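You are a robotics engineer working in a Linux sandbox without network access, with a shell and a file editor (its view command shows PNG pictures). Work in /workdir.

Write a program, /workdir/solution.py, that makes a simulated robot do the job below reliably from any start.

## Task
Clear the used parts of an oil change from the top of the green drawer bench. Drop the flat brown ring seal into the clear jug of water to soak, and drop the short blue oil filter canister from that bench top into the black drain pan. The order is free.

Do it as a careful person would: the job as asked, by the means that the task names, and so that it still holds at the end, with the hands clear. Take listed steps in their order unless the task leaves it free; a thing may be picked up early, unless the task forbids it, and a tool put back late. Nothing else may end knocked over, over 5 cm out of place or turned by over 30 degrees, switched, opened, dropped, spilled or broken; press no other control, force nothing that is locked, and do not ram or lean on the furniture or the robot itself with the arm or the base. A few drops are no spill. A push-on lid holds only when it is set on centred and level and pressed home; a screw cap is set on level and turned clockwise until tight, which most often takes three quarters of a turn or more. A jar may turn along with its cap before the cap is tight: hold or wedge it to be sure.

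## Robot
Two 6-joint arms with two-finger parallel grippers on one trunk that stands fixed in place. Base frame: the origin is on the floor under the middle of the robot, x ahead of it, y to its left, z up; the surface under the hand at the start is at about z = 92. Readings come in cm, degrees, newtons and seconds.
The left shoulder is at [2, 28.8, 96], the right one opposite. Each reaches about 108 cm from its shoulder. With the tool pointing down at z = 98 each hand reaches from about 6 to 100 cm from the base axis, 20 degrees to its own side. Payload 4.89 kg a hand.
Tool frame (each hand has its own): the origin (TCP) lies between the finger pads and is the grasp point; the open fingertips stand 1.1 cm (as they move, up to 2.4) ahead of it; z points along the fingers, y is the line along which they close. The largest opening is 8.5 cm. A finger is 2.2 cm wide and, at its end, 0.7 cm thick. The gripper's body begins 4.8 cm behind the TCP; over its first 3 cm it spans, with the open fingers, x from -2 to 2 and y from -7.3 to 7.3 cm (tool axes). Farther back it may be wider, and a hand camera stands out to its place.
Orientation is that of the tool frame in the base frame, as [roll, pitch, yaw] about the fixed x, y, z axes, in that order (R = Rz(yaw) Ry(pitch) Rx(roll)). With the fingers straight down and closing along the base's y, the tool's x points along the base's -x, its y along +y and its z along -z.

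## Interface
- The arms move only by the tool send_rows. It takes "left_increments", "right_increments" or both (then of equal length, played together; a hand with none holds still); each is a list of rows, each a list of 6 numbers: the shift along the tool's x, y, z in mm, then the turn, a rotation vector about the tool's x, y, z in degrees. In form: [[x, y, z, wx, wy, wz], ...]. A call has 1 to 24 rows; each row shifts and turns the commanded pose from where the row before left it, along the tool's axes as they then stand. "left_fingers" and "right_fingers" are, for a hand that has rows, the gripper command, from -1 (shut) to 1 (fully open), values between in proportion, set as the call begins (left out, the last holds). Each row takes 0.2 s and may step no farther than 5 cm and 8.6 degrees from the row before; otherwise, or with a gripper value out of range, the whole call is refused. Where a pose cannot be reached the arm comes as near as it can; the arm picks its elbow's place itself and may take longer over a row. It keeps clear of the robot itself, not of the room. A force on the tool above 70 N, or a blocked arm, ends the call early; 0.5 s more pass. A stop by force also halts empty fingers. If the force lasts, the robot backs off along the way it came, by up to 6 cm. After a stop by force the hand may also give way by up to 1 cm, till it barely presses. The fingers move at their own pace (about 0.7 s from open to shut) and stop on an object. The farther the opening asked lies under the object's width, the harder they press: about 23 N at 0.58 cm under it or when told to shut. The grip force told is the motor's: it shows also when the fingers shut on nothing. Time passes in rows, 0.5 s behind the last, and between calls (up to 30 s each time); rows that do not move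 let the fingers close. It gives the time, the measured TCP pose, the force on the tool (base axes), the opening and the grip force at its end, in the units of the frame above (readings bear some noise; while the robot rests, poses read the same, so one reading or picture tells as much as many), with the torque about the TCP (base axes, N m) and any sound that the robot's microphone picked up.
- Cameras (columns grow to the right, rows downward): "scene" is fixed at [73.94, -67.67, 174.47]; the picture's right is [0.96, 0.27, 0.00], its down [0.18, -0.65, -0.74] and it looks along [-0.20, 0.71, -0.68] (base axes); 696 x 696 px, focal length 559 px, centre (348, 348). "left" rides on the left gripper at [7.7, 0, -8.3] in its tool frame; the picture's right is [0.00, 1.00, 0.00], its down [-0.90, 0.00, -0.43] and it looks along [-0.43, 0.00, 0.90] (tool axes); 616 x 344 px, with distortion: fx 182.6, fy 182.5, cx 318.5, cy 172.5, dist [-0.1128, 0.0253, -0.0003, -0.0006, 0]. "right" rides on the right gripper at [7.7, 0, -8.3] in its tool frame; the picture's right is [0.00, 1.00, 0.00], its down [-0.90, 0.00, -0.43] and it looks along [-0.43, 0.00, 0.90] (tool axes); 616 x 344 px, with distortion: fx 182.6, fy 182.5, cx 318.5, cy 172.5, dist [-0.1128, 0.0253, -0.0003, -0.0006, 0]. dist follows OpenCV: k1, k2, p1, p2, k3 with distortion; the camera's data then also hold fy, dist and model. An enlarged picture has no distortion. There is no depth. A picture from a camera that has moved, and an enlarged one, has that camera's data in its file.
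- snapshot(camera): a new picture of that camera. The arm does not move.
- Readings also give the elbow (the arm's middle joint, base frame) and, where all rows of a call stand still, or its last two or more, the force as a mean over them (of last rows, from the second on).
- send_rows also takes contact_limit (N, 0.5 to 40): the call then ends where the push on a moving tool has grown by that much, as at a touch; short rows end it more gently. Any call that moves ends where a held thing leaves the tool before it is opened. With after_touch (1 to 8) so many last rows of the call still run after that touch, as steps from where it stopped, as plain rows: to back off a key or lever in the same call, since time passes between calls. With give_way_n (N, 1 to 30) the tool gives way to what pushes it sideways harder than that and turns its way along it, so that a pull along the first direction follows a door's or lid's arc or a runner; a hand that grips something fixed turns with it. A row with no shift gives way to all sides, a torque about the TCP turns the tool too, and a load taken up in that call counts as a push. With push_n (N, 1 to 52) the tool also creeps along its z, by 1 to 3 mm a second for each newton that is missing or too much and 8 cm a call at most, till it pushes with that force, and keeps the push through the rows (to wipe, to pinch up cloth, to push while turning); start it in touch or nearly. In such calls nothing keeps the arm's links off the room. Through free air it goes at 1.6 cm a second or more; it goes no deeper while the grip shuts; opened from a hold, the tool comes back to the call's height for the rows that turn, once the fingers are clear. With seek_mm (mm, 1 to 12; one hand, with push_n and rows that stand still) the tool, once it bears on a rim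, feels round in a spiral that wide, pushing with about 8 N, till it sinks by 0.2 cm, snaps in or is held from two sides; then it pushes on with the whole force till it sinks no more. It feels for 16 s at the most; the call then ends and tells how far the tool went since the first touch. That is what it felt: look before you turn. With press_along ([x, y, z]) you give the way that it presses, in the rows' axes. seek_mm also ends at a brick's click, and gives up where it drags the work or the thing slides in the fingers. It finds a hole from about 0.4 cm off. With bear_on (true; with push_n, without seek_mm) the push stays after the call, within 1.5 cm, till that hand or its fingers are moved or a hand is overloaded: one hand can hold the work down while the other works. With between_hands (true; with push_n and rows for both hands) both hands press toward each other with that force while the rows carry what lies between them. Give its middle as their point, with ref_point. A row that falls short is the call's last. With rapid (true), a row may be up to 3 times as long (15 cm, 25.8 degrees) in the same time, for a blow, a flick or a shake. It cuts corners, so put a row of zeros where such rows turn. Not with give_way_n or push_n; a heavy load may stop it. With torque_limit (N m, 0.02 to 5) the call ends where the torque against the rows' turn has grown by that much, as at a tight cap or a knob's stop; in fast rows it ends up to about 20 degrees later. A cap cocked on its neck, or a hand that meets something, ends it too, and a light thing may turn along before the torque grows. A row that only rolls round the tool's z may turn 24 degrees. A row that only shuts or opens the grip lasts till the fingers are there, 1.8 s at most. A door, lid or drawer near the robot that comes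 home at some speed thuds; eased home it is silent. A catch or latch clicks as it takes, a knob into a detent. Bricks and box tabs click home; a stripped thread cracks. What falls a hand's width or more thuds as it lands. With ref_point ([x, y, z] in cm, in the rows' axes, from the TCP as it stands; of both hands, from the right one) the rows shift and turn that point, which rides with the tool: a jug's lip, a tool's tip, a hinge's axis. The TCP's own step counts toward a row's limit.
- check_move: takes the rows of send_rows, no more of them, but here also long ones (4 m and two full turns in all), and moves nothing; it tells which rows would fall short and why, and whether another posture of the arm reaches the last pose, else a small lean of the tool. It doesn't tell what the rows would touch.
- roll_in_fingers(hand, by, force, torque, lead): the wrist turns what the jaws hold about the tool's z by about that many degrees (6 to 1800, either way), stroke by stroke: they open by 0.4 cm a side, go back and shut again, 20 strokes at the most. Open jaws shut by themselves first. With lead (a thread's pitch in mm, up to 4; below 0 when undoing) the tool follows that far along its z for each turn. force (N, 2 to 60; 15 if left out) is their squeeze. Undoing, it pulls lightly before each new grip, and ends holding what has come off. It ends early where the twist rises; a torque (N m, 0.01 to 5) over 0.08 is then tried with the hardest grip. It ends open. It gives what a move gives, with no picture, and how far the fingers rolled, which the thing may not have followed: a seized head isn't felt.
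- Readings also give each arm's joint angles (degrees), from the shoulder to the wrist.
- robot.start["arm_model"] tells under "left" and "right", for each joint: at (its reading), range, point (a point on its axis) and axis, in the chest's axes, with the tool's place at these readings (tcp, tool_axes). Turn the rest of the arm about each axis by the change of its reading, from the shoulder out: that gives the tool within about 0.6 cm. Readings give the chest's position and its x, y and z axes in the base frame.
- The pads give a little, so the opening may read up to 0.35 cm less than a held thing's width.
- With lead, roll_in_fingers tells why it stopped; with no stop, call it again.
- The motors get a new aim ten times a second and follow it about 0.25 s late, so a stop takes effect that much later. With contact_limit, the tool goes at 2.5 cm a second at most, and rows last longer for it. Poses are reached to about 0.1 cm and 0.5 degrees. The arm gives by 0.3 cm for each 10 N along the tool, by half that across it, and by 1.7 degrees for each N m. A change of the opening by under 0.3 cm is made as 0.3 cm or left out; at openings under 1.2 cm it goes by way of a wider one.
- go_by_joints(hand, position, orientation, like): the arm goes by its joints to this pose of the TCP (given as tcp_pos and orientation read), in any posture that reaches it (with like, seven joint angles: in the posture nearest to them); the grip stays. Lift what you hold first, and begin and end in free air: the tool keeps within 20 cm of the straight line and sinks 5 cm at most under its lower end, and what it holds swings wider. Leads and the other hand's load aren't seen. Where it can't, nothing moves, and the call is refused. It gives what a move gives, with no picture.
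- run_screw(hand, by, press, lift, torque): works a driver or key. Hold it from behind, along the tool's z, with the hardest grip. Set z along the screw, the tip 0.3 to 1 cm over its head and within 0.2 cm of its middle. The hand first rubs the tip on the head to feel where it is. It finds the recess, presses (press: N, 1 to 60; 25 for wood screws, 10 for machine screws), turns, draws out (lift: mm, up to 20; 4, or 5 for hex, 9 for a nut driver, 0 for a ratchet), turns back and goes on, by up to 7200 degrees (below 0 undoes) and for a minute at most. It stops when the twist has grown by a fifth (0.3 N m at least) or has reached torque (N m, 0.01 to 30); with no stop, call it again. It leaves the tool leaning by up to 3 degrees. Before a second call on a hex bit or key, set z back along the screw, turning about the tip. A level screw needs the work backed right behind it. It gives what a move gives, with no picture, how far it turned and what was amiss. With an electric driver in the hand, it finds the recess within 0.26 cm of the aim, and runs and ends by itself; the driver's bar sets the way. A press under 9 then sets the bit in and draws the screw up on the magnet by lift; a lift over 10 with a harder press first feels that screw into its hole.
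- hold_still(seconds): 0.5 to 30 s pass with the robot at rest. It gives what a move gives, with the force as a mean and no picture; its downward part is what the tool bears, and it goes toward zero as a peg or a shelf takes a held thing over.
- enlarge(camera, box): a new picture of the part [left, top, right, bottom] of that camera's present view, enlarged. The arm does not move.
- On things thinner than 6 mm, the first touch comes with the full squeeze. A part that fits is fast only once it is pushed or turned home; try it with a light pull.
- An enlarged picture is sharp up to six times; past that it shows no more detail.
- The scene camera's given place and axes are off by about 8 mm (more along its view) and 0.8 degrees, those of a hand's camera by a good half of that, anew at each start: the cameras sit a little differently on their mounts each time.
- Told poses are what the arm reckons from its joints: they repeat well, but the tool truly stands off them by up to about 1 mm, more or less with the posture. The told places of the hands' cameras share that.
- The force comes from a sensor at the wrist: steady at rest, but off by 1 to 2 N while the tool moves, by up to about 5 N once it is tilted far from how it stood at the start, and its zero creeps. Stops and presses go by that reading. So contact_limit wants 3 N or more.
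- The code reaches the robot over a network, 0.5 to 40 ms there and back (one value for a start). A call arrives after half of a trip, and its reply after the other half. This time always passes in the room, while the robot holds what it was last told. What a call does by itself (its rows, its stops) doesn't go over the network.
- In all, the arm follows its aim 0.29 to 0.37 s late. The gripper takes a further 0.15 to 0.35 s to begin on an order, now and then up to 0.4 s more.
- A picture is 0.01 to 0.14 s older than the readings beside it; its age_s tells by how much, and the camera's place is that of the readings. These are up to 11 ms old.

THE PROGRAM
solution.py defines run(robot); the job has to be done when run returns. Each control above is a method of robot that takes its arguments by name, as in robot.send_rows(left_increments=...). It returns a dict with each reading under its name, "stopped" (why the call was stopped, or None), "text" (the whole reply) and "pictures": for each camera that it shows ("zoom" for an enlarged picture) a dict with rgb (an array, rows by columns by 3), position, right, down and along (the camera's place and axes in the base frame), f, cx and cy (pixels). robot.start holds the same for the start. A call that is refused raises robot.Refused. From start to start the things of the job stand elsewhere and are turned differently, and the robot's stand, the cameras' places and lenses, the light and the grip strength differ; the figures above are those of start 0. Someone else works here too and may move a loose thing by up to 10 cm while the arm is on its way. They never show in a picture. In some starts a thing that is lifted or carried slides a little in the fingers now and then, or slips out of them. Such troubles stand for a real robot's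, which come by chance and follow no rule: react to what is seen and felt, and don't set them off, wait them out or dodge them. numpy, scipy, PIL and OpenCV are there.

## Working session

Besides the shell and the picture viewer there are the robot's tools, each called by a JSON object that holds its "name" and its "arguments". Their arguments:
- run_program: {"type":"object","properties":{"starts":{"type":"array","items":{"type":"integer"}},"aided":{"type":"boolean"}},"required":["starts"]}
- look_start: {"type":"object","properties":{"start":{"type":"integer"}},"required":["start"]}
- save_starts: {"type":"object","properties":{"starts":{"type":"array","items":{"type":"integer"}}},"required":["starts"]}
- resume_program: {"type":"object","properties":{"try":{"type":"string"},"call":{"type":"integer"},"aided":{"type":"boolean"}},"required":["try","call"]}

Start 0 reads:
time: 0.0
left_tcp_pos: [33.47, 19.58, 130.73]
left_orientation: [-179.9, -0.1, -179.8]
left_contact_force: [0.0, 0.0, 0.0]
left_ft_torque: [0.0, 0.0, 0.0]
left_grip_width: 8.51
left_grip_force: 0.2
left_joint angles: [16.9, -16.3, 0.0, 78.7, 62.4, 89.9, 17.1]
left_elbow: [-5.62, 44.79, 136.8]
right_tcp_pos: [38.57, -4.06, 129.74]
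right_orientation: [180.0, 0.0, 179.9]
right_contact_force: [0.0, 0.0, 0.0]
right_ft_torque: [0.0, 0.0, 0.0]
right_grip_width: 8.51
right_grip_force: 0.0
right_joint angles: [33.8, 2.9, 0.0, 63.8, 66.7, 90.0, 33.8]
right_elbow: [7.42, -40.2, 138.39]
chest position: [-0.0, 0.01, 95.99]
chest axes: [[1.0, -0.0002, 0.0], [0.0002, 1.0, 0.0], [0.0, 0.0, 1.0]]
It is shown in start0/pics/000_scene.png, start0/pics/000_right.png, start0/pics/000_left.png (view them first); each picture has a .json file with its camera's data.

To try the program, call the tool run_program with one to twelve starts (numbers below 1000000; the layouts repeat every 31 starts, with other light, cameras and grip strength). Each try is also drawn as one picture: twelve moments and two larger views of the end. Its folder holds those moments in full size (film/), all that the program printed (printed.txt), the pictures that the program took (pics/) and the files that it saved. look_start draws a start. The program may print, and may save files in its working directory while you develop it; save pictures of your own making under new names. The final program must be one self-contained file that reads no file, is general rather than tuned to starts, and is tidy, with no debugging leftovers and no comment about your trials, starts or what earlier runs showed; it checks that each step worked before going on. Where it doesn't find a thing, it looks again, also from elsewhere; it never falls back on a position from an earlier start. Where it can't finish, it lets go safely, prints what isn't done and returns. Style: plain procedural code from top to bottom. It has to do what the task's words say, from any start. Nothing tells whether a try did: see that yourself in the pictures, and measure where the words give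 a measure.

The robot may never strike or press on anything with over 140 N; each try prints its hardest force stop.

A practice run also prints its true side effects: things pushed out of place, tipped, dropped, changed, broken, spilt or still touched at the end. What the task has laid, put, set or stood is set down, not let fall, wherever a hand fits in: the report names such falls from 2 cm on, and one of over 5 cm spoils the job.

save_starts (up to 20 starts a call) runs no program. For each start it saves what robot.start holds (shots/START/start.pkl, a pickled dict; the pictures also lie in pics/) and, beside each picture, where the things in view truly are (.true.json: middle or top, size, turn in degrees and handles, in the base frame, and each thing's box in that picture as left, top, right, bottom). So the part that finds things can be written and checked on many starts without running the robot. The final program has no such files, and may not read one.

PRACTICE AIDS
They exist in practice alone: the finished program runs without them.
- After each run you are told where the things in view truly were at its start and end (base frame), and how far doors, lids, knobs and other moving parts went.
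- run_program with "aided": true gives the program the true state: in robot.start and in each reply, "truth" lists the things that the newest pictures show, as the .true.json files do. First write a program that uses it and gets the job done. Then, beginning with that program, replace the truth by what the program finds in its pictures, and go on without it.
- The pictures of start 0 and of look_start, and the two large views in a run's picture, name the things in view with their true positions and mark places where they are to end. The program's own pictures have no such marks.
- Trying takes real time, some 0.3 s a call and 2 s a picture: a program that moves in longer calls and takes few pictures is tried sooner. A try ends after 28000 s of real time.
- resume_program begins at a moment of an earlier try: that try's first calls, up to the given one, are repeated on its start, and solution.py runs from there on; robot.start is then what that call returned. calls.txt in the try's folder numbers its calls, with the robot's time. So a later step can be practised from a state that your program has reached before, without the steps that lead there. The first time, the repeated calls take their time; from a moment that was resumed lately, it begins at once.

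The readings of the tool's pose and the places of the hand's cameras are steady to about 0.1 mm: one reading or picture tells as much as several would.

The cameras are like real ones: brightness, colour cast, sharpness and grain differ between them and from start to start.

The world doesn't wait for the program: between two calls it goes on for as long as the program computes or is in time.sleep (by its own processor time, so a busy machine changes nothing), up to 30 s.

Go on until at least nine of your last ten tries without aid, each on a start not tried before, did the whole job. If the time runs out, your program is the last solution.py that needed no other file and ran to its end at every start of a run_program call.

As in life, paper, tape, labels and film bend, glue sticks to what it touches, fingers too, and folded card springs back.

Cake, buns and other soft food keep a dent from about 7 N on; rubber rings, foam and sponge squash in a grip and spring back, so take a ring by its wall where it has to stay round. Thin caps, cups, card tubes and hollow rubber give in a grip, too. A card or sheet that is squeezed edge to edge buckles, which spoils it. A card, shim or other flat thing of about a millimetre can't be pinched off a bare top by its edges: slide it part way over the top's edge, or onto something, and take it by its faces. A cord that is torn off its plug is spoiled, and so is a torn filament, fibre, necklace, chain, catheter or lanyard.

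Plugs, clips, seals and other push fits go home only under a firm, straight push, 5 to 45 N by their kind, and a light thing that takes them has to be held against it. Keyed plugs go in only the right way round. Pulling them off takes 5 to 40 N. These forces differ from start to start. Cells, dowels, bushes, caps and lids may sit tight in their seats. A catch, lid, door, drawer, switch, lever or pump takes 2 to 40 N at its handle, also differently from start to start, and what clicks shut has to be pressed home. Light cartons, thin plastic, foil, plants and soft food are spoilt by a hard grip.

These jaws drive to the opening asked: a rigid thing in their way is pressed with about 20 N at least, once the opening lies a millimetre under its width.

```bash
cd /workdir; ls -laR . | head -50; cat start0/pics/*.json; nproc; python3 -V; pip list 2>/dev/null
```

```text
.:
total 16
drwxr-xr-x  4 agent agent 4096 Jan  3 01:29 .
drwxr-xr-x 22 root  root  4096 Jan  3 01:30 ..
drwxr-xr-x  2 agent agent 4096 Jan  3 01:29 pics
drwxr-xr-x  3 agent agent 4096 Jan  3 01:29 start0

./pics:
total 8
drwxr-xr-x 2 agent agent 4096 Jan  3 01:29 .
drwxr-xr-x 4 agent agent 4096 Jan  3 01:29 ..

./start0:
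total 12
drwxr-xr-x 3 agent agent 4096 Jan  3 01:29 .
drwxr-xr-x 4 agent agent 4096 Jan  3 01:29 ..
drwxr-xr-x 2 agent agent 4096 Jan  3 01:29 pics

./start0/pics:
total 1232
drwxr-xr-x 2 agent agent   4096 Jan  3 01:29 .
drwxr-xr-x 3 agent agent   4096 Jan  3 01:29 ..
-rw-r--r-- 1 agent agent    271 Jan  1  1970 000_left.json
-rw-r--r-- 1 agent agent 286644 Jan  1  1970 000_left.png
-rw-r--r-- 1 agent agent    272 Jan  1  1970 000_right.json
-rw-r--r-- 1 agent agent 259696 Jan  1  1970 000_right.png
-rw-r--r-- 1 agent agent    196 Jan  1  1970 000_scene.json
-rw-r--r-- 1 agent agent 688863 Jan  1  1970 000_scene.png
{"position": [25.84, 19.48, 138.9], "right": [-0.0042, 1.0, -0.0003], "down": [0.904, 0.0039, 0.4276], "along": [0.4276, 0.0016, -0.904], "f": 182.6, "cx": 318.5, "cy": 172.5, "fy": 182.5, "dist": [-0.1128, 0.0253, -0.0003, -0.0006, 0], "model": "radial", "age_s": 0.025}{"position": [30.93, -4.1, 138.03], "right": [0.0003, 1.0, 0.0015], "down": [0.9032, -0.0008, 0.4291], "along": [0.4291, 0.0012, -0.9032], "f": 182.6, "cx": 318.5, "cy": 172.5, "fy": 182.5, "dist": [-0.1128, 0.0253, -0.0003, -0.0006, 0], "model": "radial", "age_s": 0.016}{"position": [73.94, -67.67, 174.47], "right": [0.9624, 0.2716, 0.0], "down": [0.1839, -0.6517, -0.7359], "along": [-0.1999, 0.7082, -0.6771], "f": 559.1, "cx": 348.0, "cy": 348.0, "age_s": 0.033}2
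Python 3.13.15
```

View /workdir/start0/pics/000_scene.png

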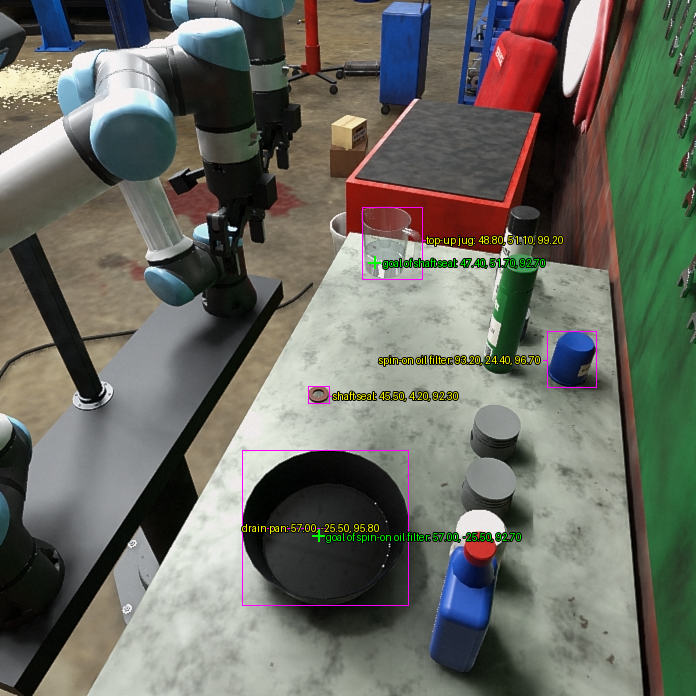

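View /workdir/start0/pics/000_right.png

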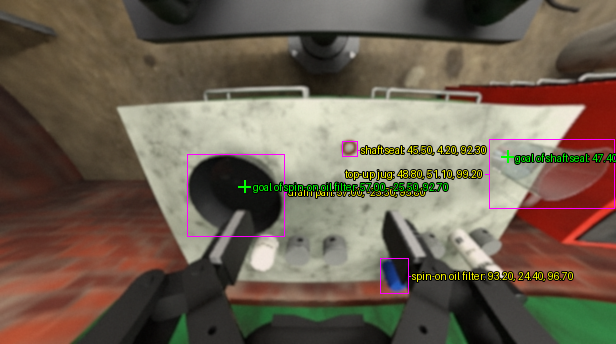

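View /workdir/start0/pics/000_left.png

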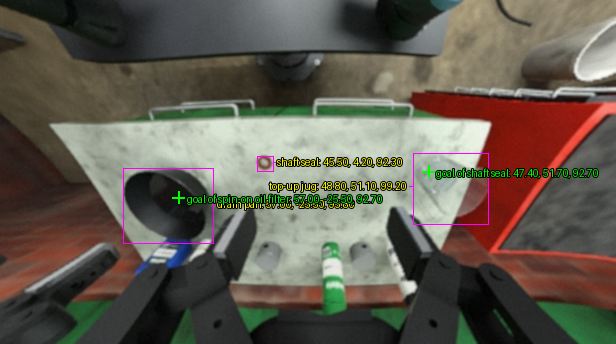

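{"name": "save_starts", "arguments": {"starts": [0,1,2,3,4,5,6,7,8,9,10,11,12,13,14,15,16,17,18,19]}}

```text
shots/0: start.pkl, pics/000_scene.true.json, pics/000_right.true.json, pics/000_left.true.json
shots/1: start.pkl, pics/000_scene.true.json, pics/000_right.true.json, pics/000_left.true.json
shots/2: start.pkl, pics/000_scene.true.json, pics/000_right.true.json, pics/000_left.true.json
shots/3: start.pkl, pics/000_scene.true.json, pics/000_right.true.json, pics/000_left.true.json
shots/4: start.pkl, pics/000_scene.true.json, pics/000_right.true.json, pics/000_left.true.json
shots/5: start.pkl, pics/000_scene.true.json, pics/000_right.true.json, pics/000_left.true.json
shots/6: start.pkl, pics/000_scene.true.json, pics/000_right.true.json, pics/000_left.true.json
shots/7: start.pkl, pics/000_scene.true.json, pics/000_right.true.json, pics/000_left.true.json
shots/8: start.pkl, pics/000_scene.true.json, pics/000_right.true.json, pics/000_left.true.json
shots/9: start.pkl, pics/000_scene.true.json, pics/000_right.true.json, pics/000_left.true.json
shots/10: start.pkl, pics/000_scene.true.json, pics/000_right.true.json, pics/000_left.true.json
shots/11: start.pkl, pics/000_scene.true.json, pics/000_right.true.json, pics/000_left.true.json
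shots/12: start.pkl, pics/000_scene.true.json, pics/000_right.true.json, pics/000_left.true.json
shots/13: start.pkl, pics/000_scene.true.json, pics/000_right.true.json, pics/000_left.true.json
shots/14: start.pkl, pics/000_scene.true.json, pics/000_right.true.json, pics/000_left.true.json
shots/15: start.pkl, pics/000_scene.true.json, pics/000_right.true.json, pics/000_left.true.json
shots/16: start.pkl, pics/000_scene.true.json, pics/000_right.true.json, pics/000_left.true.json
shots/17: start.pkl, pics/000_scene.true.json, pics/000_right.true.json, pics/000_left.true.json
shots/18: start.pkl, pics/000_scene.true.json, pics/000_right.true.json, pics/000_left.true.json
shots/19: start.pkl, pics/000_scene.true.json, pics/000_right.true.json, pics/000_left.true.json
```

{"name": "save_starts", "arguments": {"starts": [20,21,22,23,24,25,26,27,28,29,30,31,32,33,34,35,36,37,38,39]}}

```text
shots/20: start.pkl, pics/000_scene.true.json, pics/000_right.true.json, pics/000_left.true.json
shots/21: start.pkl, pics/000_scene.true.json, pics/000_right.true.json, pics/000_left.true.json
shots/22: start.pkl, pics/000_scene.true.json, pics/000_right.true.json, pics/000_left.true.json
shots/23: start.pkl, pics/000_scene.true.json, pics/000_right.true.json, pics/000_left.true.json
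shots/24: start.pkl, pics/000_scene.true.json, pics/000_right.true.json, pics/000_left.true.json
shots/25: start.pkl, pics/000_scene.true.json, pics/000_right.true.json, pics/000_left.true.json
shots/26: start.pkl, pics/000_scene.true.json, pics/000_right.true.json, pics/000_left.true.json
shots/27: start.pkl, pics/000_scene.true.json, pics/000_right.true.json, pics/000_left.true.json
shots/28: start.pkl, pics/000_scene.true.json, pics/000_right.true.json, pics/000_left.true.json
shots/29: start.pkl, pics/000_scene.true.json, pics/000_right.true.json, pics/000_left.true.json
shots/30: start.pkl, pics/000_scene.true.json, pics/000_right.true.json, pics/000_left.true.json
shots/31: start.pkl, pics/000_scene.true.json, pics/000_right.true.json, pics/000_left.true.json
shots/32: start.pkl, pics/000_scene.true.json, pics/000_right.true.json, pics/000_left.true.json
shots/33: start.pkl, pics/000_scene.true.json, pics/000_right.true.json, pics/000_left.true.json
shots/34: start.pkl, pics/000_scene.true.json, pics/000_right.true.json, pics/000_left.true.json
shots/35: start.pkl, pics/000_scene.true.json, pics/000_right.true.json, pics/000_left.true.json
shots/36: start.pkl, pics/000_scene.true.json, pics/000_right.true.json, pics/000_left.true.json
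shots/37: start.pkl, pics/000_scene.true.json, pics/000_right.true.json, pics/000_left.true.json
shots/38: start.pkl, pics/000_scene.true.json, pics/000_right.true.json, pics/000_left.true.json
shots/39: start.pkl, pics/000_scene.true.json, pics/000_right.true.json, pics/000_left.true.json
```

```bash
cd /workdir; ls -R shots/0; cat shots/0/pics/000_scene.true.json; echo; cat shots/1/pics/000_scene.true.json; echo; python3 -c "
import pickle
s=pickle.load(open('shots/0/start.pkl','rb'))
for k,v in s.items():
    if k!='pictures': print(k,':',v)
for k,v in s['pictures'].items():
    print(k,{a:(b if a!='rgb' else b.shape) for a,b in v.items()})
"; python3 -c "import cv2,scipy,numpy,PIL; print(cv2.__version__,scipy.__version__,numpy.__version__,PIL.__version__)"; python3 -c "import matplotlib"; python3 -c "import sklearn"; free -g
```

```text
shots/0:
pics
start.pkl

shots/0/pics:
000_left.json
000_left.png
000_left.true.json
000_right.json
000_right.png
000_right.true.json
000_scene.json
000_scene.png
000_scene.true.json
{"time_s": 0.0, "things": [{"name": "shaft seal", "centre": [45.5, 4.2, 92.3], "size": [4.2, 4.0, 0.7], "yaw": -45.0, "tilt": 0, "foot_top_z": [92.0, 92.7], "box": [308, 386, 329, 403]}, {"name": "top-up jug", "centre": [48.8, 51.1, 99.2], "size": [17.3, 12.0, 14.5], "yaw": -23.0, "tilt": 0, "foot_top_z": [92.0, 106.5], "handles": [[56.2, 48.0, 100.0]], "box": [362, 207, 422, 279]}, {"name": "spin-on oil filter", "centre": [93.2, 24.4, 96.7], "size": [7.6, 7.6, 9.4], "yaw": 78.0, "tilt": 0, "foot_top_z": [92.0, 101.4], "box": [547, 331, 596, 387]}, {"name": "drain pan", "centre": [57.0, -25.5, 95.8], "size": [25.0, 23.8, 7.6], "yaw": 171.0, "tilt": 0, "foot_top_z": [92.0, 99.6], "box": [242, 450, 408, 605]}]}
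{"time_s": 0.0, "things": [{"name": "shaft seal", "centre": [45.0, -9.2, 92.3], "size": [4.2, 4.0, 0.7], "yaw": 105.0, "tilt": 0, "foot_top_z": [92.0, 92.7], "box": [329, 353, 352, 371]}, {"name": "top-up jug", "centre": [56.4, 10.9, 99.2], "size": [17.3, 12.0, 14.5], "yaw": 135.0, "tilt": 0, "foot_top_z": [92.0, 106.5], "handles": [[50.7, 16.6, 100.0]], "box": [418, 240, 485, 340]}, {"name": "spin-on oil filter", "centre": [73.9, 10.2, 96.7], "size": [7.6, 7.6, 9.4], "yaw": -2.0, "tilt": 0, "foot_top_z": [92.0, 101.4], "box": [508, 298, 558, 362]}, {"name": "drain pan", "centre": [57.6, -39.7, 95.8], "size": [25.0, 23.8, 7.6], "yaw": -165.0, "tilt": 0, "foot_top_z": [92.0, 99.6], "box": [220, 416, 412, 586]}]}
stopped : None
text : time: 0.0
left_tcp_pos: [33.47, 19.58, 130.73]
left_orientation: [-179.9, -0.1, -179.8]
left_contact_force: [0.0, 0.0, 0.0]
left_ft_torque: [0.0, 0.0, 0.0]
left_grip_width: 8.51
left_grip_force: 0.2
left_joint angles: [16.9, -16.3, 0.0, 78.7, 62.4, 89.9, 17.1]
left_elbow: [-5.62, 44.79, 136.8]
right_tcp_pos: [38.57, -4.06, 129.74]
right_orientation: [180.0, 0.0, 179.9]
right_contact_force: [0.0, 0.0, 0.0]
right_ft_torque: [0.0, 0.0, 0.0]
right_grip_width: 8.51
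right_grip_force: 0.0
right_joint angles: [33.8, 2.9, 0.0, 63.8, 66.7, 90.0, 33.8]
right_elbow: [7.42, -40.2, 138.39]
chest position: [-0.0, 0.01, 95.99]
chest axes: [[1.0, -0.0002, 0.0], [0.0002, 1.0, 0.0], [0.0, 0.0, 1.0]]
time : 0.0
left_tcp_pos : [33.47, 19.58, 130.73]
left_orientation : [-179.9, -0.1, -179.8]
left_contact_force : [0.0, 0.0, 0.0]
left_ft_torque : [0.0, 0.0, 0.0]
left_grip_width : 8.51
left_grip_force : 0.2
left_joint angles : [16.9, -16.3, 0.0, 78.7, 62.4, 89.9, 17.1]
left_elbow : [-5.62, 44.79, 136.8]
right_tcp_pos : [38.57, -4.06, 129.74]
right_orientation : [180.0, 0.0, 179.9]
right_contact_force : [0.0, 0.0, 0.0]
right_ft_torque : [0.0, 0.0, 0.0]
right_grip_width : 8.51
right_grip_force : 0.0
right_joint angles : [33.8, 2.9, 0.0, 63.8, 66.7, 90.0, 33.8]
right_elbow : [7.42, -40.2, 138.39]
chest position : [-0.0, 0.01, 95.99]
chest axes : [[1.0, -0.0002, 0.0], [0.0002, 1.0, 0.0], [0.0, 0.0, 1.0]]
arm_model : {'left': {'at': [16.94, -16.28, 0.0, 78.72, 62.4, 89.91, 17.14], 'range': [[-170.0, 170.0], [-95.0, 112.0], [0.0, 0.0], [2.0, 164.0], [-66.0, 273.0], [-170.0, 170.0], [-175.0, 175.0]], 'point': [[6.0, 42.0, 0.0], [1.98, 28.8, 0.0], [1.98, 28.8, 0.0], [-5.6, 44.8, 40.8], [27.64, 34.68, 58.93], [23.94, 22.53, 58.93], [33.5, 19.6, 48.92]], 'axis': [[0.0, 0.0, -1.0], [0.2914, 0.9566, 0.0], [0.0, 0.0, 0.0], [0.2914, 0.9566, 0.0], [-0.2914, -0.9566, 0.0], [0.9566, -0.2914, -0.0008], [0.0012, 0.0013, 1.0]], 'slides': [False, False, False, False, False, False, False], 'tcp': [33.48, 19.58, 34.72], 'tool_axes': [[-1.0, -0.0035, 0.0012], [-0.0035, 1.0, -0.0013], [-0.0012, -0.0013, -1.0]]}, 'right': {'at': [33.79, 2.92, 0.0, 63.78, 66.73, 89.98, 33.84], 'range': [[-170.0, 170.0], [-95.0, 112.0], [0.0, 0.0], [2.0, 164.0], [-66.0, 273.0], [-170.0, 170.0],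 [-175.0, 175.0]], 'point': [[6.0, -42.0, 0.0], [-1.68, -30.53, 0.0], [-1.68, -30.53, 0.0], [7.41, -40.21, 42.44], [37.33, -20.19, 57.95], [30.27, -9.63, 57.95], [38.58, -4.07, 47.95]], 'axis': [[0.0, 0.0, 1.0], [-0.5562, 0.831, 0.0], [0.0, 0.0, 0.0], [-0.5562, 0.831, 0.0], [0.5562, -0.831, 0.0], [-0.831, -0.5562, -0.0005], [0.0002, 0.0006, -1.0]], 'slides': [False, False, False, False, False, False, False], 'tcp': [38.58, -4.06, 33.75], 'tool_axes': [[-1.0, 0.0007, -0.0002], [0.0007, 1.0, 0.0006], [0.0002, 0.0006, -1.0]]}}
scene {'position': array([ 73.94, -67.67, 174.47]), 'right': array([0.9624, 0.2716, 0.    ]), 'down': array([ 0.1839, -0.6517, -0.7359]), 'along': array([-0.1999,  0.7082, -0.6771]), 'f': 559.1, 'cx': 348.0, 'cy': 348.0, 'age_s': 0.033, 'rgb': (696, 696, 3)}
right {'position': array([ 30.93,  -4.1 , 138.03]), 'right': array([3.0e-04, 1.0e+00, 1.5e-03]), 'down': array([ 9.032e-01, -8.000e-04,  4.291e-01]), 'along': array([ 0.4291,  0.0012, -0.9032]), 'f': 182.6, 'cx': 318.5, 'cy': 172.5, 'fy': 182.5, 'dist': array([-0.1128,  0.0253, -0.0003, -0.0006,  0.    ]), 'model': 'radial', 'age_s': 0.016, 'rgb': (344, 616, 3)}
left {'position': array([ 25.84,  19.48, 138.9 ]), 'right': array([-4.2e-03,  1.0e+00, -3.0e-04]), 'down': array([0.904 , 0.0039, 0.4276]), 'along': array([ 0.4276,  0.0016, -0.904 ]), 'f': 182.6, 'cx': 318.5, 'cy': 172.5, 'fy': 182.5, 'dist': array([-0.1128,  0.0253, -0.0003, -0.0006,  0.    ]), 'model': 'radial', 'age_s': 0.025, 'rgb': (344, 616, 3)}
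4.12.0 1.16.1 2.3.5 12.3.0
               total        used        free      shared  buff/cache   available
Mem:               3           0           3           0           0           3
Swap:              0           0           0Traceback (most recent call last):
  File "<string>", line 1, in <module>
    import matplotlib
ModuleNotFoundError: No module named 'matplotlib'
Traceback (most recent call last):
  File "<string>", line 1, in <module>
    import sklearn
ModuleNotFoundError: No module named 'sklearn'
```

```bash
cd /workdir; mkdir -p dev; cat > dev/common.py <<'E'
import pickle, json, numpy as np, cv2
def load(i):
    s=pickle.load(open(f'/workdir/shots/{i}/start.pkl','rb'))
    T={}
    for c in ('scene','left','right'):
        for t in json.load(open(f'/workdir/shots/{i}/pics/000_{c}.true.json'))['things']:
            T.setdefault(t['name'],dict(t,boxes={}))['boxes'][c]=t['box']
    return s,T
def sheet(ims,cols,path):
    h=max(i.shape[0] for i in ims); w=max(i.shape[1] for i in ims)
    rows=(len(ims)+cols-1)//cols
    S=np.zeros((rows*h,cols*w,3),np.uint8)
    for k,i in enumerate(ims):
        if i.ndim==2: i=np.dstack([i]*3)
        S[k//cols*h:k//cols*h+i.shape[0],k%cols*w:k%cols*w+i.shape[1]]=i
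    cv2.imwrite(path,S[...,::-1])
E
cd dev; python3 -c "
from common import *
for i in range(40):
    s,T=load(i)
    p=s['pictures']['scene']
    print(i,' | '.join('%s %s %s %d %s'%(n[:5],T[n]['centre'],T[n]['size'],T[n]['yaw'],''.join(c[0] for c in T[n]['boxes'])) for n in sorted(T)))
for i in range(40):
    s,T=load(i)
    p=s['pictures']['scene']
    print(i,p['position'],p['along'],p['f'],p['rgb'].shape,s['left_tcp_pos'],s['right_tcp_pos'],s['chest position'],s['pictures']['left']['f'])
for k in range(4):
    ims=[]
    for i in range(k*9,k*9+9):
        s,T=load(i)
        im=s['pictures']['scene']['rgb'].copy()
        cv2.putText(im,str(i),(10,30),0,1,(255,255,0),2)
        ims.append(cv2.resize(im,(600,600),interpolation=cv2.INTER_AREA))
    sheet(ims,3,f'sheet{k}.png')
"
```

```text
Traceback (most recent call last):
  File "<string>", line 4, in <module>
    s,T=load(i)
        ~~~~^^^
  File "/workdir/dev/common.py", line 7, in load
    T.setdefault(t['name'],dict(t,boxes={}))['boxes'][c]=t['box']
                                                         ~^^^^^^^
KeyError: 'box'
```

```bash
cd /workdir/dev; sed -i "s/\['boxes'\]\[c\]=t\['box'\]/['boxes'][c]=t.get('box')/" common.py; python3 -c "
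from common import *
for i in range(40):
    s,T=load(i)
    p=s['pictures']['scene']
    print(i,' | '.join('%s %s %d %s'%(n[:5],T[n]['centre'],T[n]['yaw'],''.join(c[0] for c in T[n]['boxes'] if T[n]['boxes'][c])) for n in sorted(T)))
print(set((n,tuple(t['size'])) for i in range(40) for n,t in load(i)[1].items()))
for i in range(40):
    s,T=load(i)
    p=s['pictures']['scene']
    print(i,p['position'],p['along'],p['f'],p['rgb'].shape,s['left_tcp_pos'],s['right_tcp_pos'],s['chest position'],s['pictures']['left']['f'])
for k in range(4):
    ims=[]
    for i in range(k*9,k*9+9):
        s,T=load(i)
        im=s['pictures']['scene']['rgb'].copy()
        cv2.putText(im,str(i),(10,30),0,1,(255,255,0),2)
        ims.append(cv2.resize(im,(600,600),interpolation=cv2.INTER_AREA))
    sheet(ims,3,f'sheet{k}.png')
"
```

```text
0 drain [57.0, -25.5, 95.8] 171 slr | shaft [45.5, 4.2, 92.3] -45 slr | spin- [93.2, 24.4, 96.7] 78 sr | top-u [48.8, 51.1, 99.2] -23 slr
1 drain [57.6, -39.7, 95.8] -165 slr | shaft [45.0, -9.2, 92.3] 105 slr | spin- [73.9, 10.2, 96.7] -2 slr | top-u [56.4, 10.9, 99.2] 135 slr
2 drain [58.0, -11.6, 95.8] 66 slr | shaft [47.9, 12.7, 92.3] 113 slr | spin- [92.8, -3.7, 96.7] 15 slr | top-u [63.4, 16.8, 99.2] 31 slr
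3 drain [54.2, -29.5, 95.8] -3 slr | shaft [62.3, 14.5, 92.3] -2 slr | spin- [63.0, -1.5, 96.7] 17 slr | top-u [66.6, 32.8, 99.2] 171 slr | white [85.6, 35.1, 103.7] -83 slr
4 conta [75.7, 17.0, 104.7] -104 slr | drain [56.9, -23.6, 95.8] 2 slr | shaft [53.3, -5.0, 92.3] 108 slr | spin- [92.3, -13.1, 96.7] 80 sr | top-u [47.6, 11.1, 99.2] -45 slr | white [75.3, 40.1, 103.7] -83 slr
5 drain [64.7, -34.4, 95.8] 91 slr | shaft [50.8, 19.6, 92.3] -108 slr | spin- [73.9, 20.0, 96.7] -106 sl | top-u [70.9, 42.3, 99.2] -84 slr
6 drain [47.7, -7.1, 95.8] 69 slr | shaft [62.8, 14.2, 92.3] -37 sr | spin- [53.6, 17.5, 96.7] -7 slr | top-u [41.9, 45.8, 99.2] 178 slr
7 drain [53.3, -11.8, 95.8] 127 slr | shaft [41.8, 11.4, 92.3] 176 slr | spin- [96.6, -3.4, 96.7] -77 slr | top-u [53.1, 53.0, 99.2] 160 slr
8 drain [47.9, -32.9, 95.8] -17 slr | shaft [33.8, 17.8, 92.3] 160 slr | spin- [58.2, -1.1, 96.7] 136 slr | top-u [58.8, 21.9, 99.2] 17 slr
9 drain [47.0, -14.8, 95.8] -49 slr | shaft [38.1, 12.0, 92.3] -45 slr | spin- [91.0, 8.0, 96.7] 161 slr | top-u [60.2, 57.2, 99.2] -50 slr
10 drain [55.9, -42.1, 95.8] 144 slr | shaft [65.5, 1.9, 92.3] -104 sl | spin- [96.1, -12.4, 96.7] 29 slr | top-u [52.0, 32.1, 99.2] -90 slr
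11 drain [65.2, -40.5, 95.8] 116 slr | shaft [47.3, 3.6, 92.3] 94 slr | spin- [78.6, -9.2, 96.7] -44 slr | top-u [61.2, 21.5, 99.2] 76 slr
12 drain [52.1, -17.0, 95.8] 141 slr | shaft [55.8, 10.9, 92.3] -52 slr | spin- [94.7, 5.2, 96.7] 131 slr | top-u [55.6, 29.6, 99.2] 73 slr
13 conta [74.2, 10.7, 104.7] -104 slr | drain [53.2, -15.0, 95.8] 75 slr | engin [74.5, 43.0, 95.2] -90 slr | shaft [40.4, 6.6, 92.3] -19 slr | spin- [60.0, 7.9, 96.7] -160 slr | top-u [51.2, 36.9, 99.2] -123 slr | white [73.9, 33.8, 103.7] -83 slr
14 drain [60.0, -37.9, 95.8] 57 slr | shaft [42.1, -6.9, 92.3] -18 slr | spin- [75.2, 0.6, 96.7] 61 slr | top-u [64.1, 47.8, 99.2] 12 slr
15 drain [56.6, -34.9, 95.8] -116 slr | shaft [60.8, 4.0, 92.3] -176 slr | spin- [76.9, -5.6, 96.7] -103 sr | top-u [43.2, 35.4, 99.2] 15 slr | white [78.9, 27.7, 103.7] -83 slr
16 drain [68.1, -19.9, 95.8] 62 slr | shaft [40.5, 2.3, 92.3] 88 slr | spin- [79.9, 2.7, 96.7] 16 slr | top-u [54.4, 40.9, 99.2] -162 slr
17 drain [54.2, -46.9, 95.8] 11 slr | shaft [38.9, 21.5, 92.3] 128 slr | spin- [71.4, -3.0, 96.7] 96 slr | top-u [53.0, 30.9, 99.2] -105 slr
18 drain [50.9, -16.5, 95.8] -179 slr | shaft [55.4, 12.5, 92.3] -52 slr | spin- [65.3, 19.2, 96.7] 34 slr | top-u [65.9, 40.3, 99.2] -96 slr
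19 drain [52.1, -12.3, 95.8] -70 slr | shaft [41.1, 35.3, 92.3] 54 slr | spin- [95.8, 10.2, 96.7] -37 slr | top-u [57.1, 54.0, 99.2] 55 slr
20 drain [47.4, -32.4, 95.8] -145 slr | shaft [31.6, 25.5, 92.3] 30 slr | spin- [91.8, -3.0, 96.7] 64 slr | top-u [56.2, 15.3, 99.2] 141 slr
21 drain [52.1, -20.2, 95.8] -149 slr | shaft [41.0, 27.8, 92.3] 16 slr | spin- [99.3, -7.7, 96.7] -32 slr | top-u [64.4, 28.5, 99.2] 143 slr
22 drain [52.7, -20.4, 95.8] 144 slr | shaft [62.7, 13.3, 92.3] -130 sl | spin- [84.3, 14.7, 96.7] -153 slr | top-u [58.7, 28.8, 99.2] -164 slr
23 drain [70.7, -41.2, 95.8] 66 slr | shaft [65.3, 0.0, 92.3] 134 slr | spin- [84.2, -3.1, 96.7] 158 slr | top-u [61.7, 14.9, 99.2] -171 slr
24 drain [60.8, -48.1, 95.8] -83 slr | shaft [41.0, -13.6, 92.3] -141 slr | spin- [98.9, 4.2, 96.7] 120 slr | top-u [56.7, 20.4, 99.2] 178 slr
25 drain [64.6, -38.2, 95.8] 32 slr | shaft [57.5, -0.9, 92.3] -178 slr | spin- [72.8, 0.6, 96.7] -163 slr | top-u [48.3, 23.0, 99.2] -20 slr
26 drain [52.5, -34.5, 95.8] 155 slr | shaft [49.5, -8.2, 92.3] 159 slr | spin- [94.4, -15.1, 96.7] 145 slr | top-u [56.9, 7.6, 99.2] -73 slr
27 drain [60.1, -8.2, 95.8] 34 slr | shaft [56.3, 13.9, 92.3] -152 slr | spin- [84.6, 5.4, 96.7] -13 slr | top-u [62.8, 44.8, 99.2] -133 slr
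28 drain [52.8, -36.2, 95.8] -24 slr | shaft [45.9, 15.8, 92.3] 110 slr | spin- [71.8, 23.9, 96.7] -177 slr | top-u [54.3, 33.3, 99.2] -26 slr
29 drain [54.6, -12.0, 95.8] 169 slr | shaft [49.2, 23.5, 92.3] -164 slr | spin- [74.3, 17.6, 96.7] 3 slr | top-u [45.9, 38.9, 99.2] -59 slr
30 drain [69.9, -39.4, 95.8] -92 slr | shaft [38.6, -5.8, 92.3] -59 slr | spin- [85.8, -3.5, 96.7] -36 slr | top-u [64.9, 20.3, 99.2] 23 slr
31 conta [79.2, 23.6, 104.7] -104 slr | drain [57.0, -25.5, 95.8] 171 slr | engin [80.1, 34.6, 95.2] -99 slr | shaft [45.5, 4.2, 92.3] -45 slr | spin- [93.2, 24.4, 96.7] 78 slr | top-u [48.8, 51.1, 99.2] -23 slr | white [78.9, 46.8, 103.7] -83 slr
32 drain [57.6, -39.7, 95.8] -165 slr | shaft [45.0, -9.2, 92.3] 105 slr | spin- [73.9, 10.2, 96.7] -2 sl | top-u [56.4, 10.9, 99.2] 135 slr
33 drain [58.0, -11.6, 95.8] 66 slr | shaft [47.9, 12.7, 92.3] 113 slr | spin- [92.8, -3.7, 96.7] 15 slr | top-u [63.4, 16.8, 99.2] 31 slr
34 drain [54.2, -29.5, 95.8] -3 slr | shaft [62.3, 14.5, 92.3] -2 slr | spin- [63.0, -1.5, 96.7] 17 slr | top-u [66.6, 32.8, 99.2] 171 slr
35 conta [75.7, 17.0, 104.7] -104 slr | drain [56.9, -23.6, 95.8] 2 slr | seale [75.2, -40.4, 103.0] -93 slr | shaft [53.3, -5.0, 92.3] 108 slr | spin- [92.3, -13.1, 96.7] 80 slr | top-u [47.6, 11.1, 99.2] -45 slr | white [75.3, 40.1, 103.7] -83 sr
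36 conta [84.2, 18.4, 104.7] -104 slr | drain [64.7, -34.4, 95.8] 91 slr | shaft [50.8, 19.6, 92.3] -108 slr | spin- [73.9, 20.0, 96.7] -106 sl | top-u [70.9, 42.3, 99.2] -84 slr | white [83.9, 41.5, 103.7] -83 slr
37 drain [47.7, -7.1, 95.8] 69 slr | shaft [62.8, 14.2, 92.3] -37 sr | spin- [53.6, 17.5, 96.7] -7 slr | top-u [41.9, 45.8, 99.2] 178 slr
38 drain [53.3, -11.8, 95.8] 127 slr | shaft [41.8, 11.4, 92.3] 175 slr | spin- [96.6, -3.4, 96.7] -77 slr | top-u [53.1, 53.0, 99.2] 160 slr
39 conta [74.2, 4.3, 104.7] -104 slr | drain [47.9, -32.9, 95.8] -17 slr | engin [75.1, 15.3, 95.2] -99 sl | shaft [33.8, 17.8, 92.3] 160 slr | spin- [58.2, -1.1, 96.7] 136 slr | top-u [58.8, 21.9, 99.2] 17 slr | white [73.9, 27.5, 103.7] -83 slr
{('white grease can', (6.4, 6.1, 23.5)), ('top-up jug', (17.3, 12.0, 14.5)), ('drain pan', (25.0, 23.8, 7.6)), ('engine piston', (8.0, 8.0, 6.4)), ('spin-on oil filter', (7.6, 7.6, 9.4)), ('shaft seal', (4.2, 4.0, 0.7)), ('sealed antifreeze bottle', (10.0, 6.0, 22.0)), ('contact spray can', (6.4, 6.1, 25.5))}
0 [ 73.94 -67.67 174.47] [-0.1999  0.7082 -0.6771] 559.1 (696, 696, 3) [33.47, 19.58, 130.73] [38.57, -4.06, 129.74] [-0.0, 0.01, 95.99] 182.6
1 [ 85.73 -84.15 165.64] [-0.3506  0.6874 -0.6361] 620.2 (696, 696, 3) [36.43, 13.44, 128.34] [38.52, -27.54, 131.12] [-0.0, -0.01, 96.0] 182.6
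2 [ 68.42 -70.42 163.39] [-0.0692  0.8057 -0.5882] 706.3 (696, 696, 3) [35.2, 16.3, 127.7] [36.56, -13.08, 131.05] [-0.0, 0.02, 95.99] 182.6
3 [ 84.39 -71.1  163.77] [-0.3909  0.684  -0.6159] 625.5 (696, 696, 3) [47.75, 29.38, 125.58] [43.69, -18.65, 125.58] [-0.01, 0.01, 96.01] 182.6
4 [ 83.41 -76.12 171.08] [-0.247   0.7391 -0.6267] 733.8 (696, 696, 3) [44.09, 17.32, 125.6] [34.89, -17.0, 131.23] [-0.0, -0.0, 95.99] 182.6
5 [ 54.86  89.41 167.64] [-0.0107 -0.7984 -0.602 ] 722.7 (696, 696, 3) [37.87, 28.55, 129.24] [37.25, -10.76, 125.57] [-0.01, 0.01, 95.99] 182.6
6 [ 63.93 -51.33 173.19] [-0.2887  0.6497 -0.7033] 585.8 (696, 696, 3) [34.35, 32.72, 134.93] [38.75, -1.82, 129.01] [-0.01, -0.0, 96.0] 182.6
7 [ 91.84 137.26 230.31] [-0.1935 -0.6987 -0.6887] 956.1 (696, 696, 3) [37.13, 29.49, 136.72] [38.41, -5.24, 125.6] [-0.01, -0.0, 95.99] 182.6
8 [  68.92 -104.42  195.42] [-0.2085  0.7134 -0.669 ] 875.7 (696, 696, 3) [35.52, 15.51, 133.4] [37.24, -10.61, 132.37] [0.02, 0.01, 96.02] 182.6
9 [ 83.91 120.   194.75] [-0.2018 -0.7393 -0.6424] 955.4 (696, 696, 3) [36.63, 30.11, 132.53] [38.33, -5.9, 125.57] [-0.01, -0.01, 95.99] 182.6
10 [ 84.42  73.96 176.67] [-0.322  -0.7107 -0.6254] 551.0 (696, 696, 3) [37.22, 10.83, 129.28] [34.62, -17.54, 131.16] [-0.0, 0.01, 96.0] 182.6
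11 [ 62.62  62.07 179.82] [-0.1279 -0.6853 -0.7169] 746.3 (696, 696, 3) [36.39, 13.42, 132.82] [34.87, -17.05, 128.52] [-0.0, 0.0, 95.99] 182.6
12 [ 87.55  50.23 186.58] [-0.346  -0.5008 -0.7934] 625.7 (696, 696, 3) [33.68, 19.28, 135.07] [37.6, -9.62, 125.61] [0.0, -0.0, 96.02] 182.6
13 [ 64.38 -52.18 183.18] [-0.2485  0.5672 -0.7852] 590.3 (696, 696, 3) [45.92, 32.27, 127.83] [36.86, -12.06, 125.55] [0.01, 0.02, 96.0] 182.6
14 [ 96.6  -91.45 214.59] [-0.3082  0.578  -0.7556] 729.9 (696, 696, 3) [35.67, 15.4, 133.49] [36.81, -12.32, 131.02] [-0.01, 0.0, 95.99] 182.6
15 [  68.49 -102.12  205.62] [-0.1311  0.6868 -0.715 ] 792.9 (696, 696, 3) [42.25, 21.56, 125.58] [38.34, -28.23, 125.62] [-0.0, -0.02, 95.98] 182.6
16 [ 88.09  79.66 174.72] [-0.3716 -0.6827 -0.6292] 686.1 (696, 696, 3) [34.55, 17.69, 133.97] [37.81, -8.75, 125.65] [-0.0, 0.0, 95.98] 182.6
17 [ 49.25  50.45 198.68] [-0.0429 -0.5117 -0.8581] 609.4 (696, 696, 3) [35.3, 16.07, 132.7] [37.2, -11.11, 125.57] [0.01, -0.02, 95.99] 182.6
18 [ 87.2  -55.47 161.89] [-0.461   0.6527 -0.6013] 629.2 (696, 696, 3) [38.46, 27.78, 134.42] [38.07, -7.73, 125.64] [-0.01, 0.01, 96.0] 182.6
19 [ 52.19  99.87 216.69] [ 0.0247 -0.5797 -0.8144] 872.2 (696, 696, 3) [35.29, 31.72, 136.74] [38.33, -6.17, 125.65] [-0.01, -0.0, 96.01] 182.6
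20 [ 64.06 -94.07 172.05] [-0.1075  0.785  -0.6101] 680.3 (696, 696, 3) [35.25, 16.01, 132.56] [34.56, -17.54, 130.43] [-0.0, -0.0, 95.99] 182.6
21 [ 69.57  74.82 173.75] [-0.1537 -0.7324 -0.6633] 544.1 (696, 696, 3) [32.82, 20.72, 131.62] [36.91, -12.01, 125.58] [0.01, 0.01, 95.98] 182.6
22 [ 82.44 -66.79 165.04] [-0.3283  0.7007 -0.6335] 616.9 (696, 696, 3) [40.42, 24.83, 127.7] [38.25, -6.38, 125.55] [-0.0, -0.03, 96.03] 182.6
23 [ 74.38  46.26 183.47] [-0.2227 -0.604  -0.7653] 735.2 (696, 696, 3) [37.88, 8.39, 132.58] [33.82, -18.99, 130.87] [0.0, -0.0, 95.99] 182.6
24 [ 73.25 -98.57 167.28] [-0.1203  0.7844 -0.6085] 617.4 (696, 696, 3) [38.06, 7.51, 130.4] [33.74, -19.22, 134.83] [0.01, 0.02, 95.99] 182.6
25 [ 65.6  -79.79 186.43] [-0.111   0.6322 -0.7668] 576.0 (696, 696, 3) [36.69, 12.51, 125.68] [33.94, -18.81, 132.96] [-0.02, 0.0, 96.01] 182.6
26 [ 47.06 -93.24 161.7 ] [ 0.1261  0.8299 -0.5435] 683.7 (696, 696, 3) [38.44, 5.29, 129.91] [44.16, -34.58, 128.25] [0.01, 0.01, 95.99] 182.6
27 [ 83.57  70.5  183.56] [-0.2897 -0.5554 -0.7795] 747.8 (696, 696, 3) [37.25, 29.38, 131.44] [38.26, -6.06, 125.57] [-0.0, -0.0, 96.01] 182.6
28 [ 62.89  51.82 194.82] [-0.2009 -0.4905 -0.848 ] 699.3 (696, 696, 3) [33.21, 20.05, 130.39] [37.15, -11.16, 131.05] [-0.0, 0.0, 96.0] 182.6
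29 [ 78.26 -55.73 167.22] [-0.3499  0.6757 -0.6488] 601.6 (696, 696, 3) [38.01, 28.36, 132.21] [38.72, -2.49, 128.37] [0.01, 0.01, 96.0] 182.6
30 [ 76.8   69.53 163.37] [-0.2446 -0.7942 -0.5563] 713.7 (696, 696, 3) [37.21, 11.1, 125.5] [40.31, -24.97, 127.73] [0.02, 0.01, 96.0] 182.6
31 [ 86.96 -66.78 170.85] [-0.3228  0.6838 -0.6544] 574.7 (696, 696, 3) [48.55, 38.24, 125.61] [38.37, -6.23, 132.25] [0.01, 0.01, 96.01] 182.6
32 [ 71.88 -73.97 183.52] [-0.2071  0.5678 -0.7967] 600.5 (696, 696, 3) [37.72, 9.08, 131.14] [32.48, -21.22, 134.12] [0.01, -0.01, 96.0] 182.6
33 [ 76.68 -71.37 159.71] [-0.1502  0.82   -0.5523] 731.0 (696, 696, 3) [34.7, 17.36, 132.36] [36.88, -11.95, 125.54] [-0.02, 0.02, 96.0] 182.6
34 [ 73.8   63.93 175.51] [-0.2611 -0.6429 -0.7201] 712.3 (696, 696, 3) [43.17, 19.61, 125.58] [43.88, -18.06, 125.65] [0.0, 0.0, 96.01] 182.6
35 [ 73.59 -63.49 186.64] [-0.1243  0.6102 -0.7824] 738.3 (696, 696, 3) [44.46, 16.51, 125.58] [45.71, -32.48, 125.6] [0.01, -0.01, 96.02] 182.6
36 [ 64.3  -67.55 188.46] [-0.1222  0.6103 -0.7827] 547.4 (696, 696, 3) [48.66, 27.88, 125.6] [37.37, -10.44, 125.6] [-0.02, 0.0, 96.0] 182.6
37 [ 62.15  64.14 188.32] [-0.264  -0.4916 -0.8298] 773.3 (696, 696, 3) [32.53, 34.49, 137.33] [38.81, -1.08, 129.39] [-0.01, -0.03, 96.0] 182.6
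38 [ 52.56  82.6  183.14] [ 0.0218 -0.6202 -0.7841] 646.5 (696, 696, 3) [33.05, 20.2, 131.0] [38.04, -7.66, 125.57] [-0.01, -0.0, 96.01] 182.6
39 [ 75.86 -68.52 176.73] [-0.3479  0.5722 -0.7427] 611.8 (696, 696, 3) [43.4, 19.13, 125.61] [36.75, -12.53, 125.58] [0.01, 0.01, 95.99] 182.6
```

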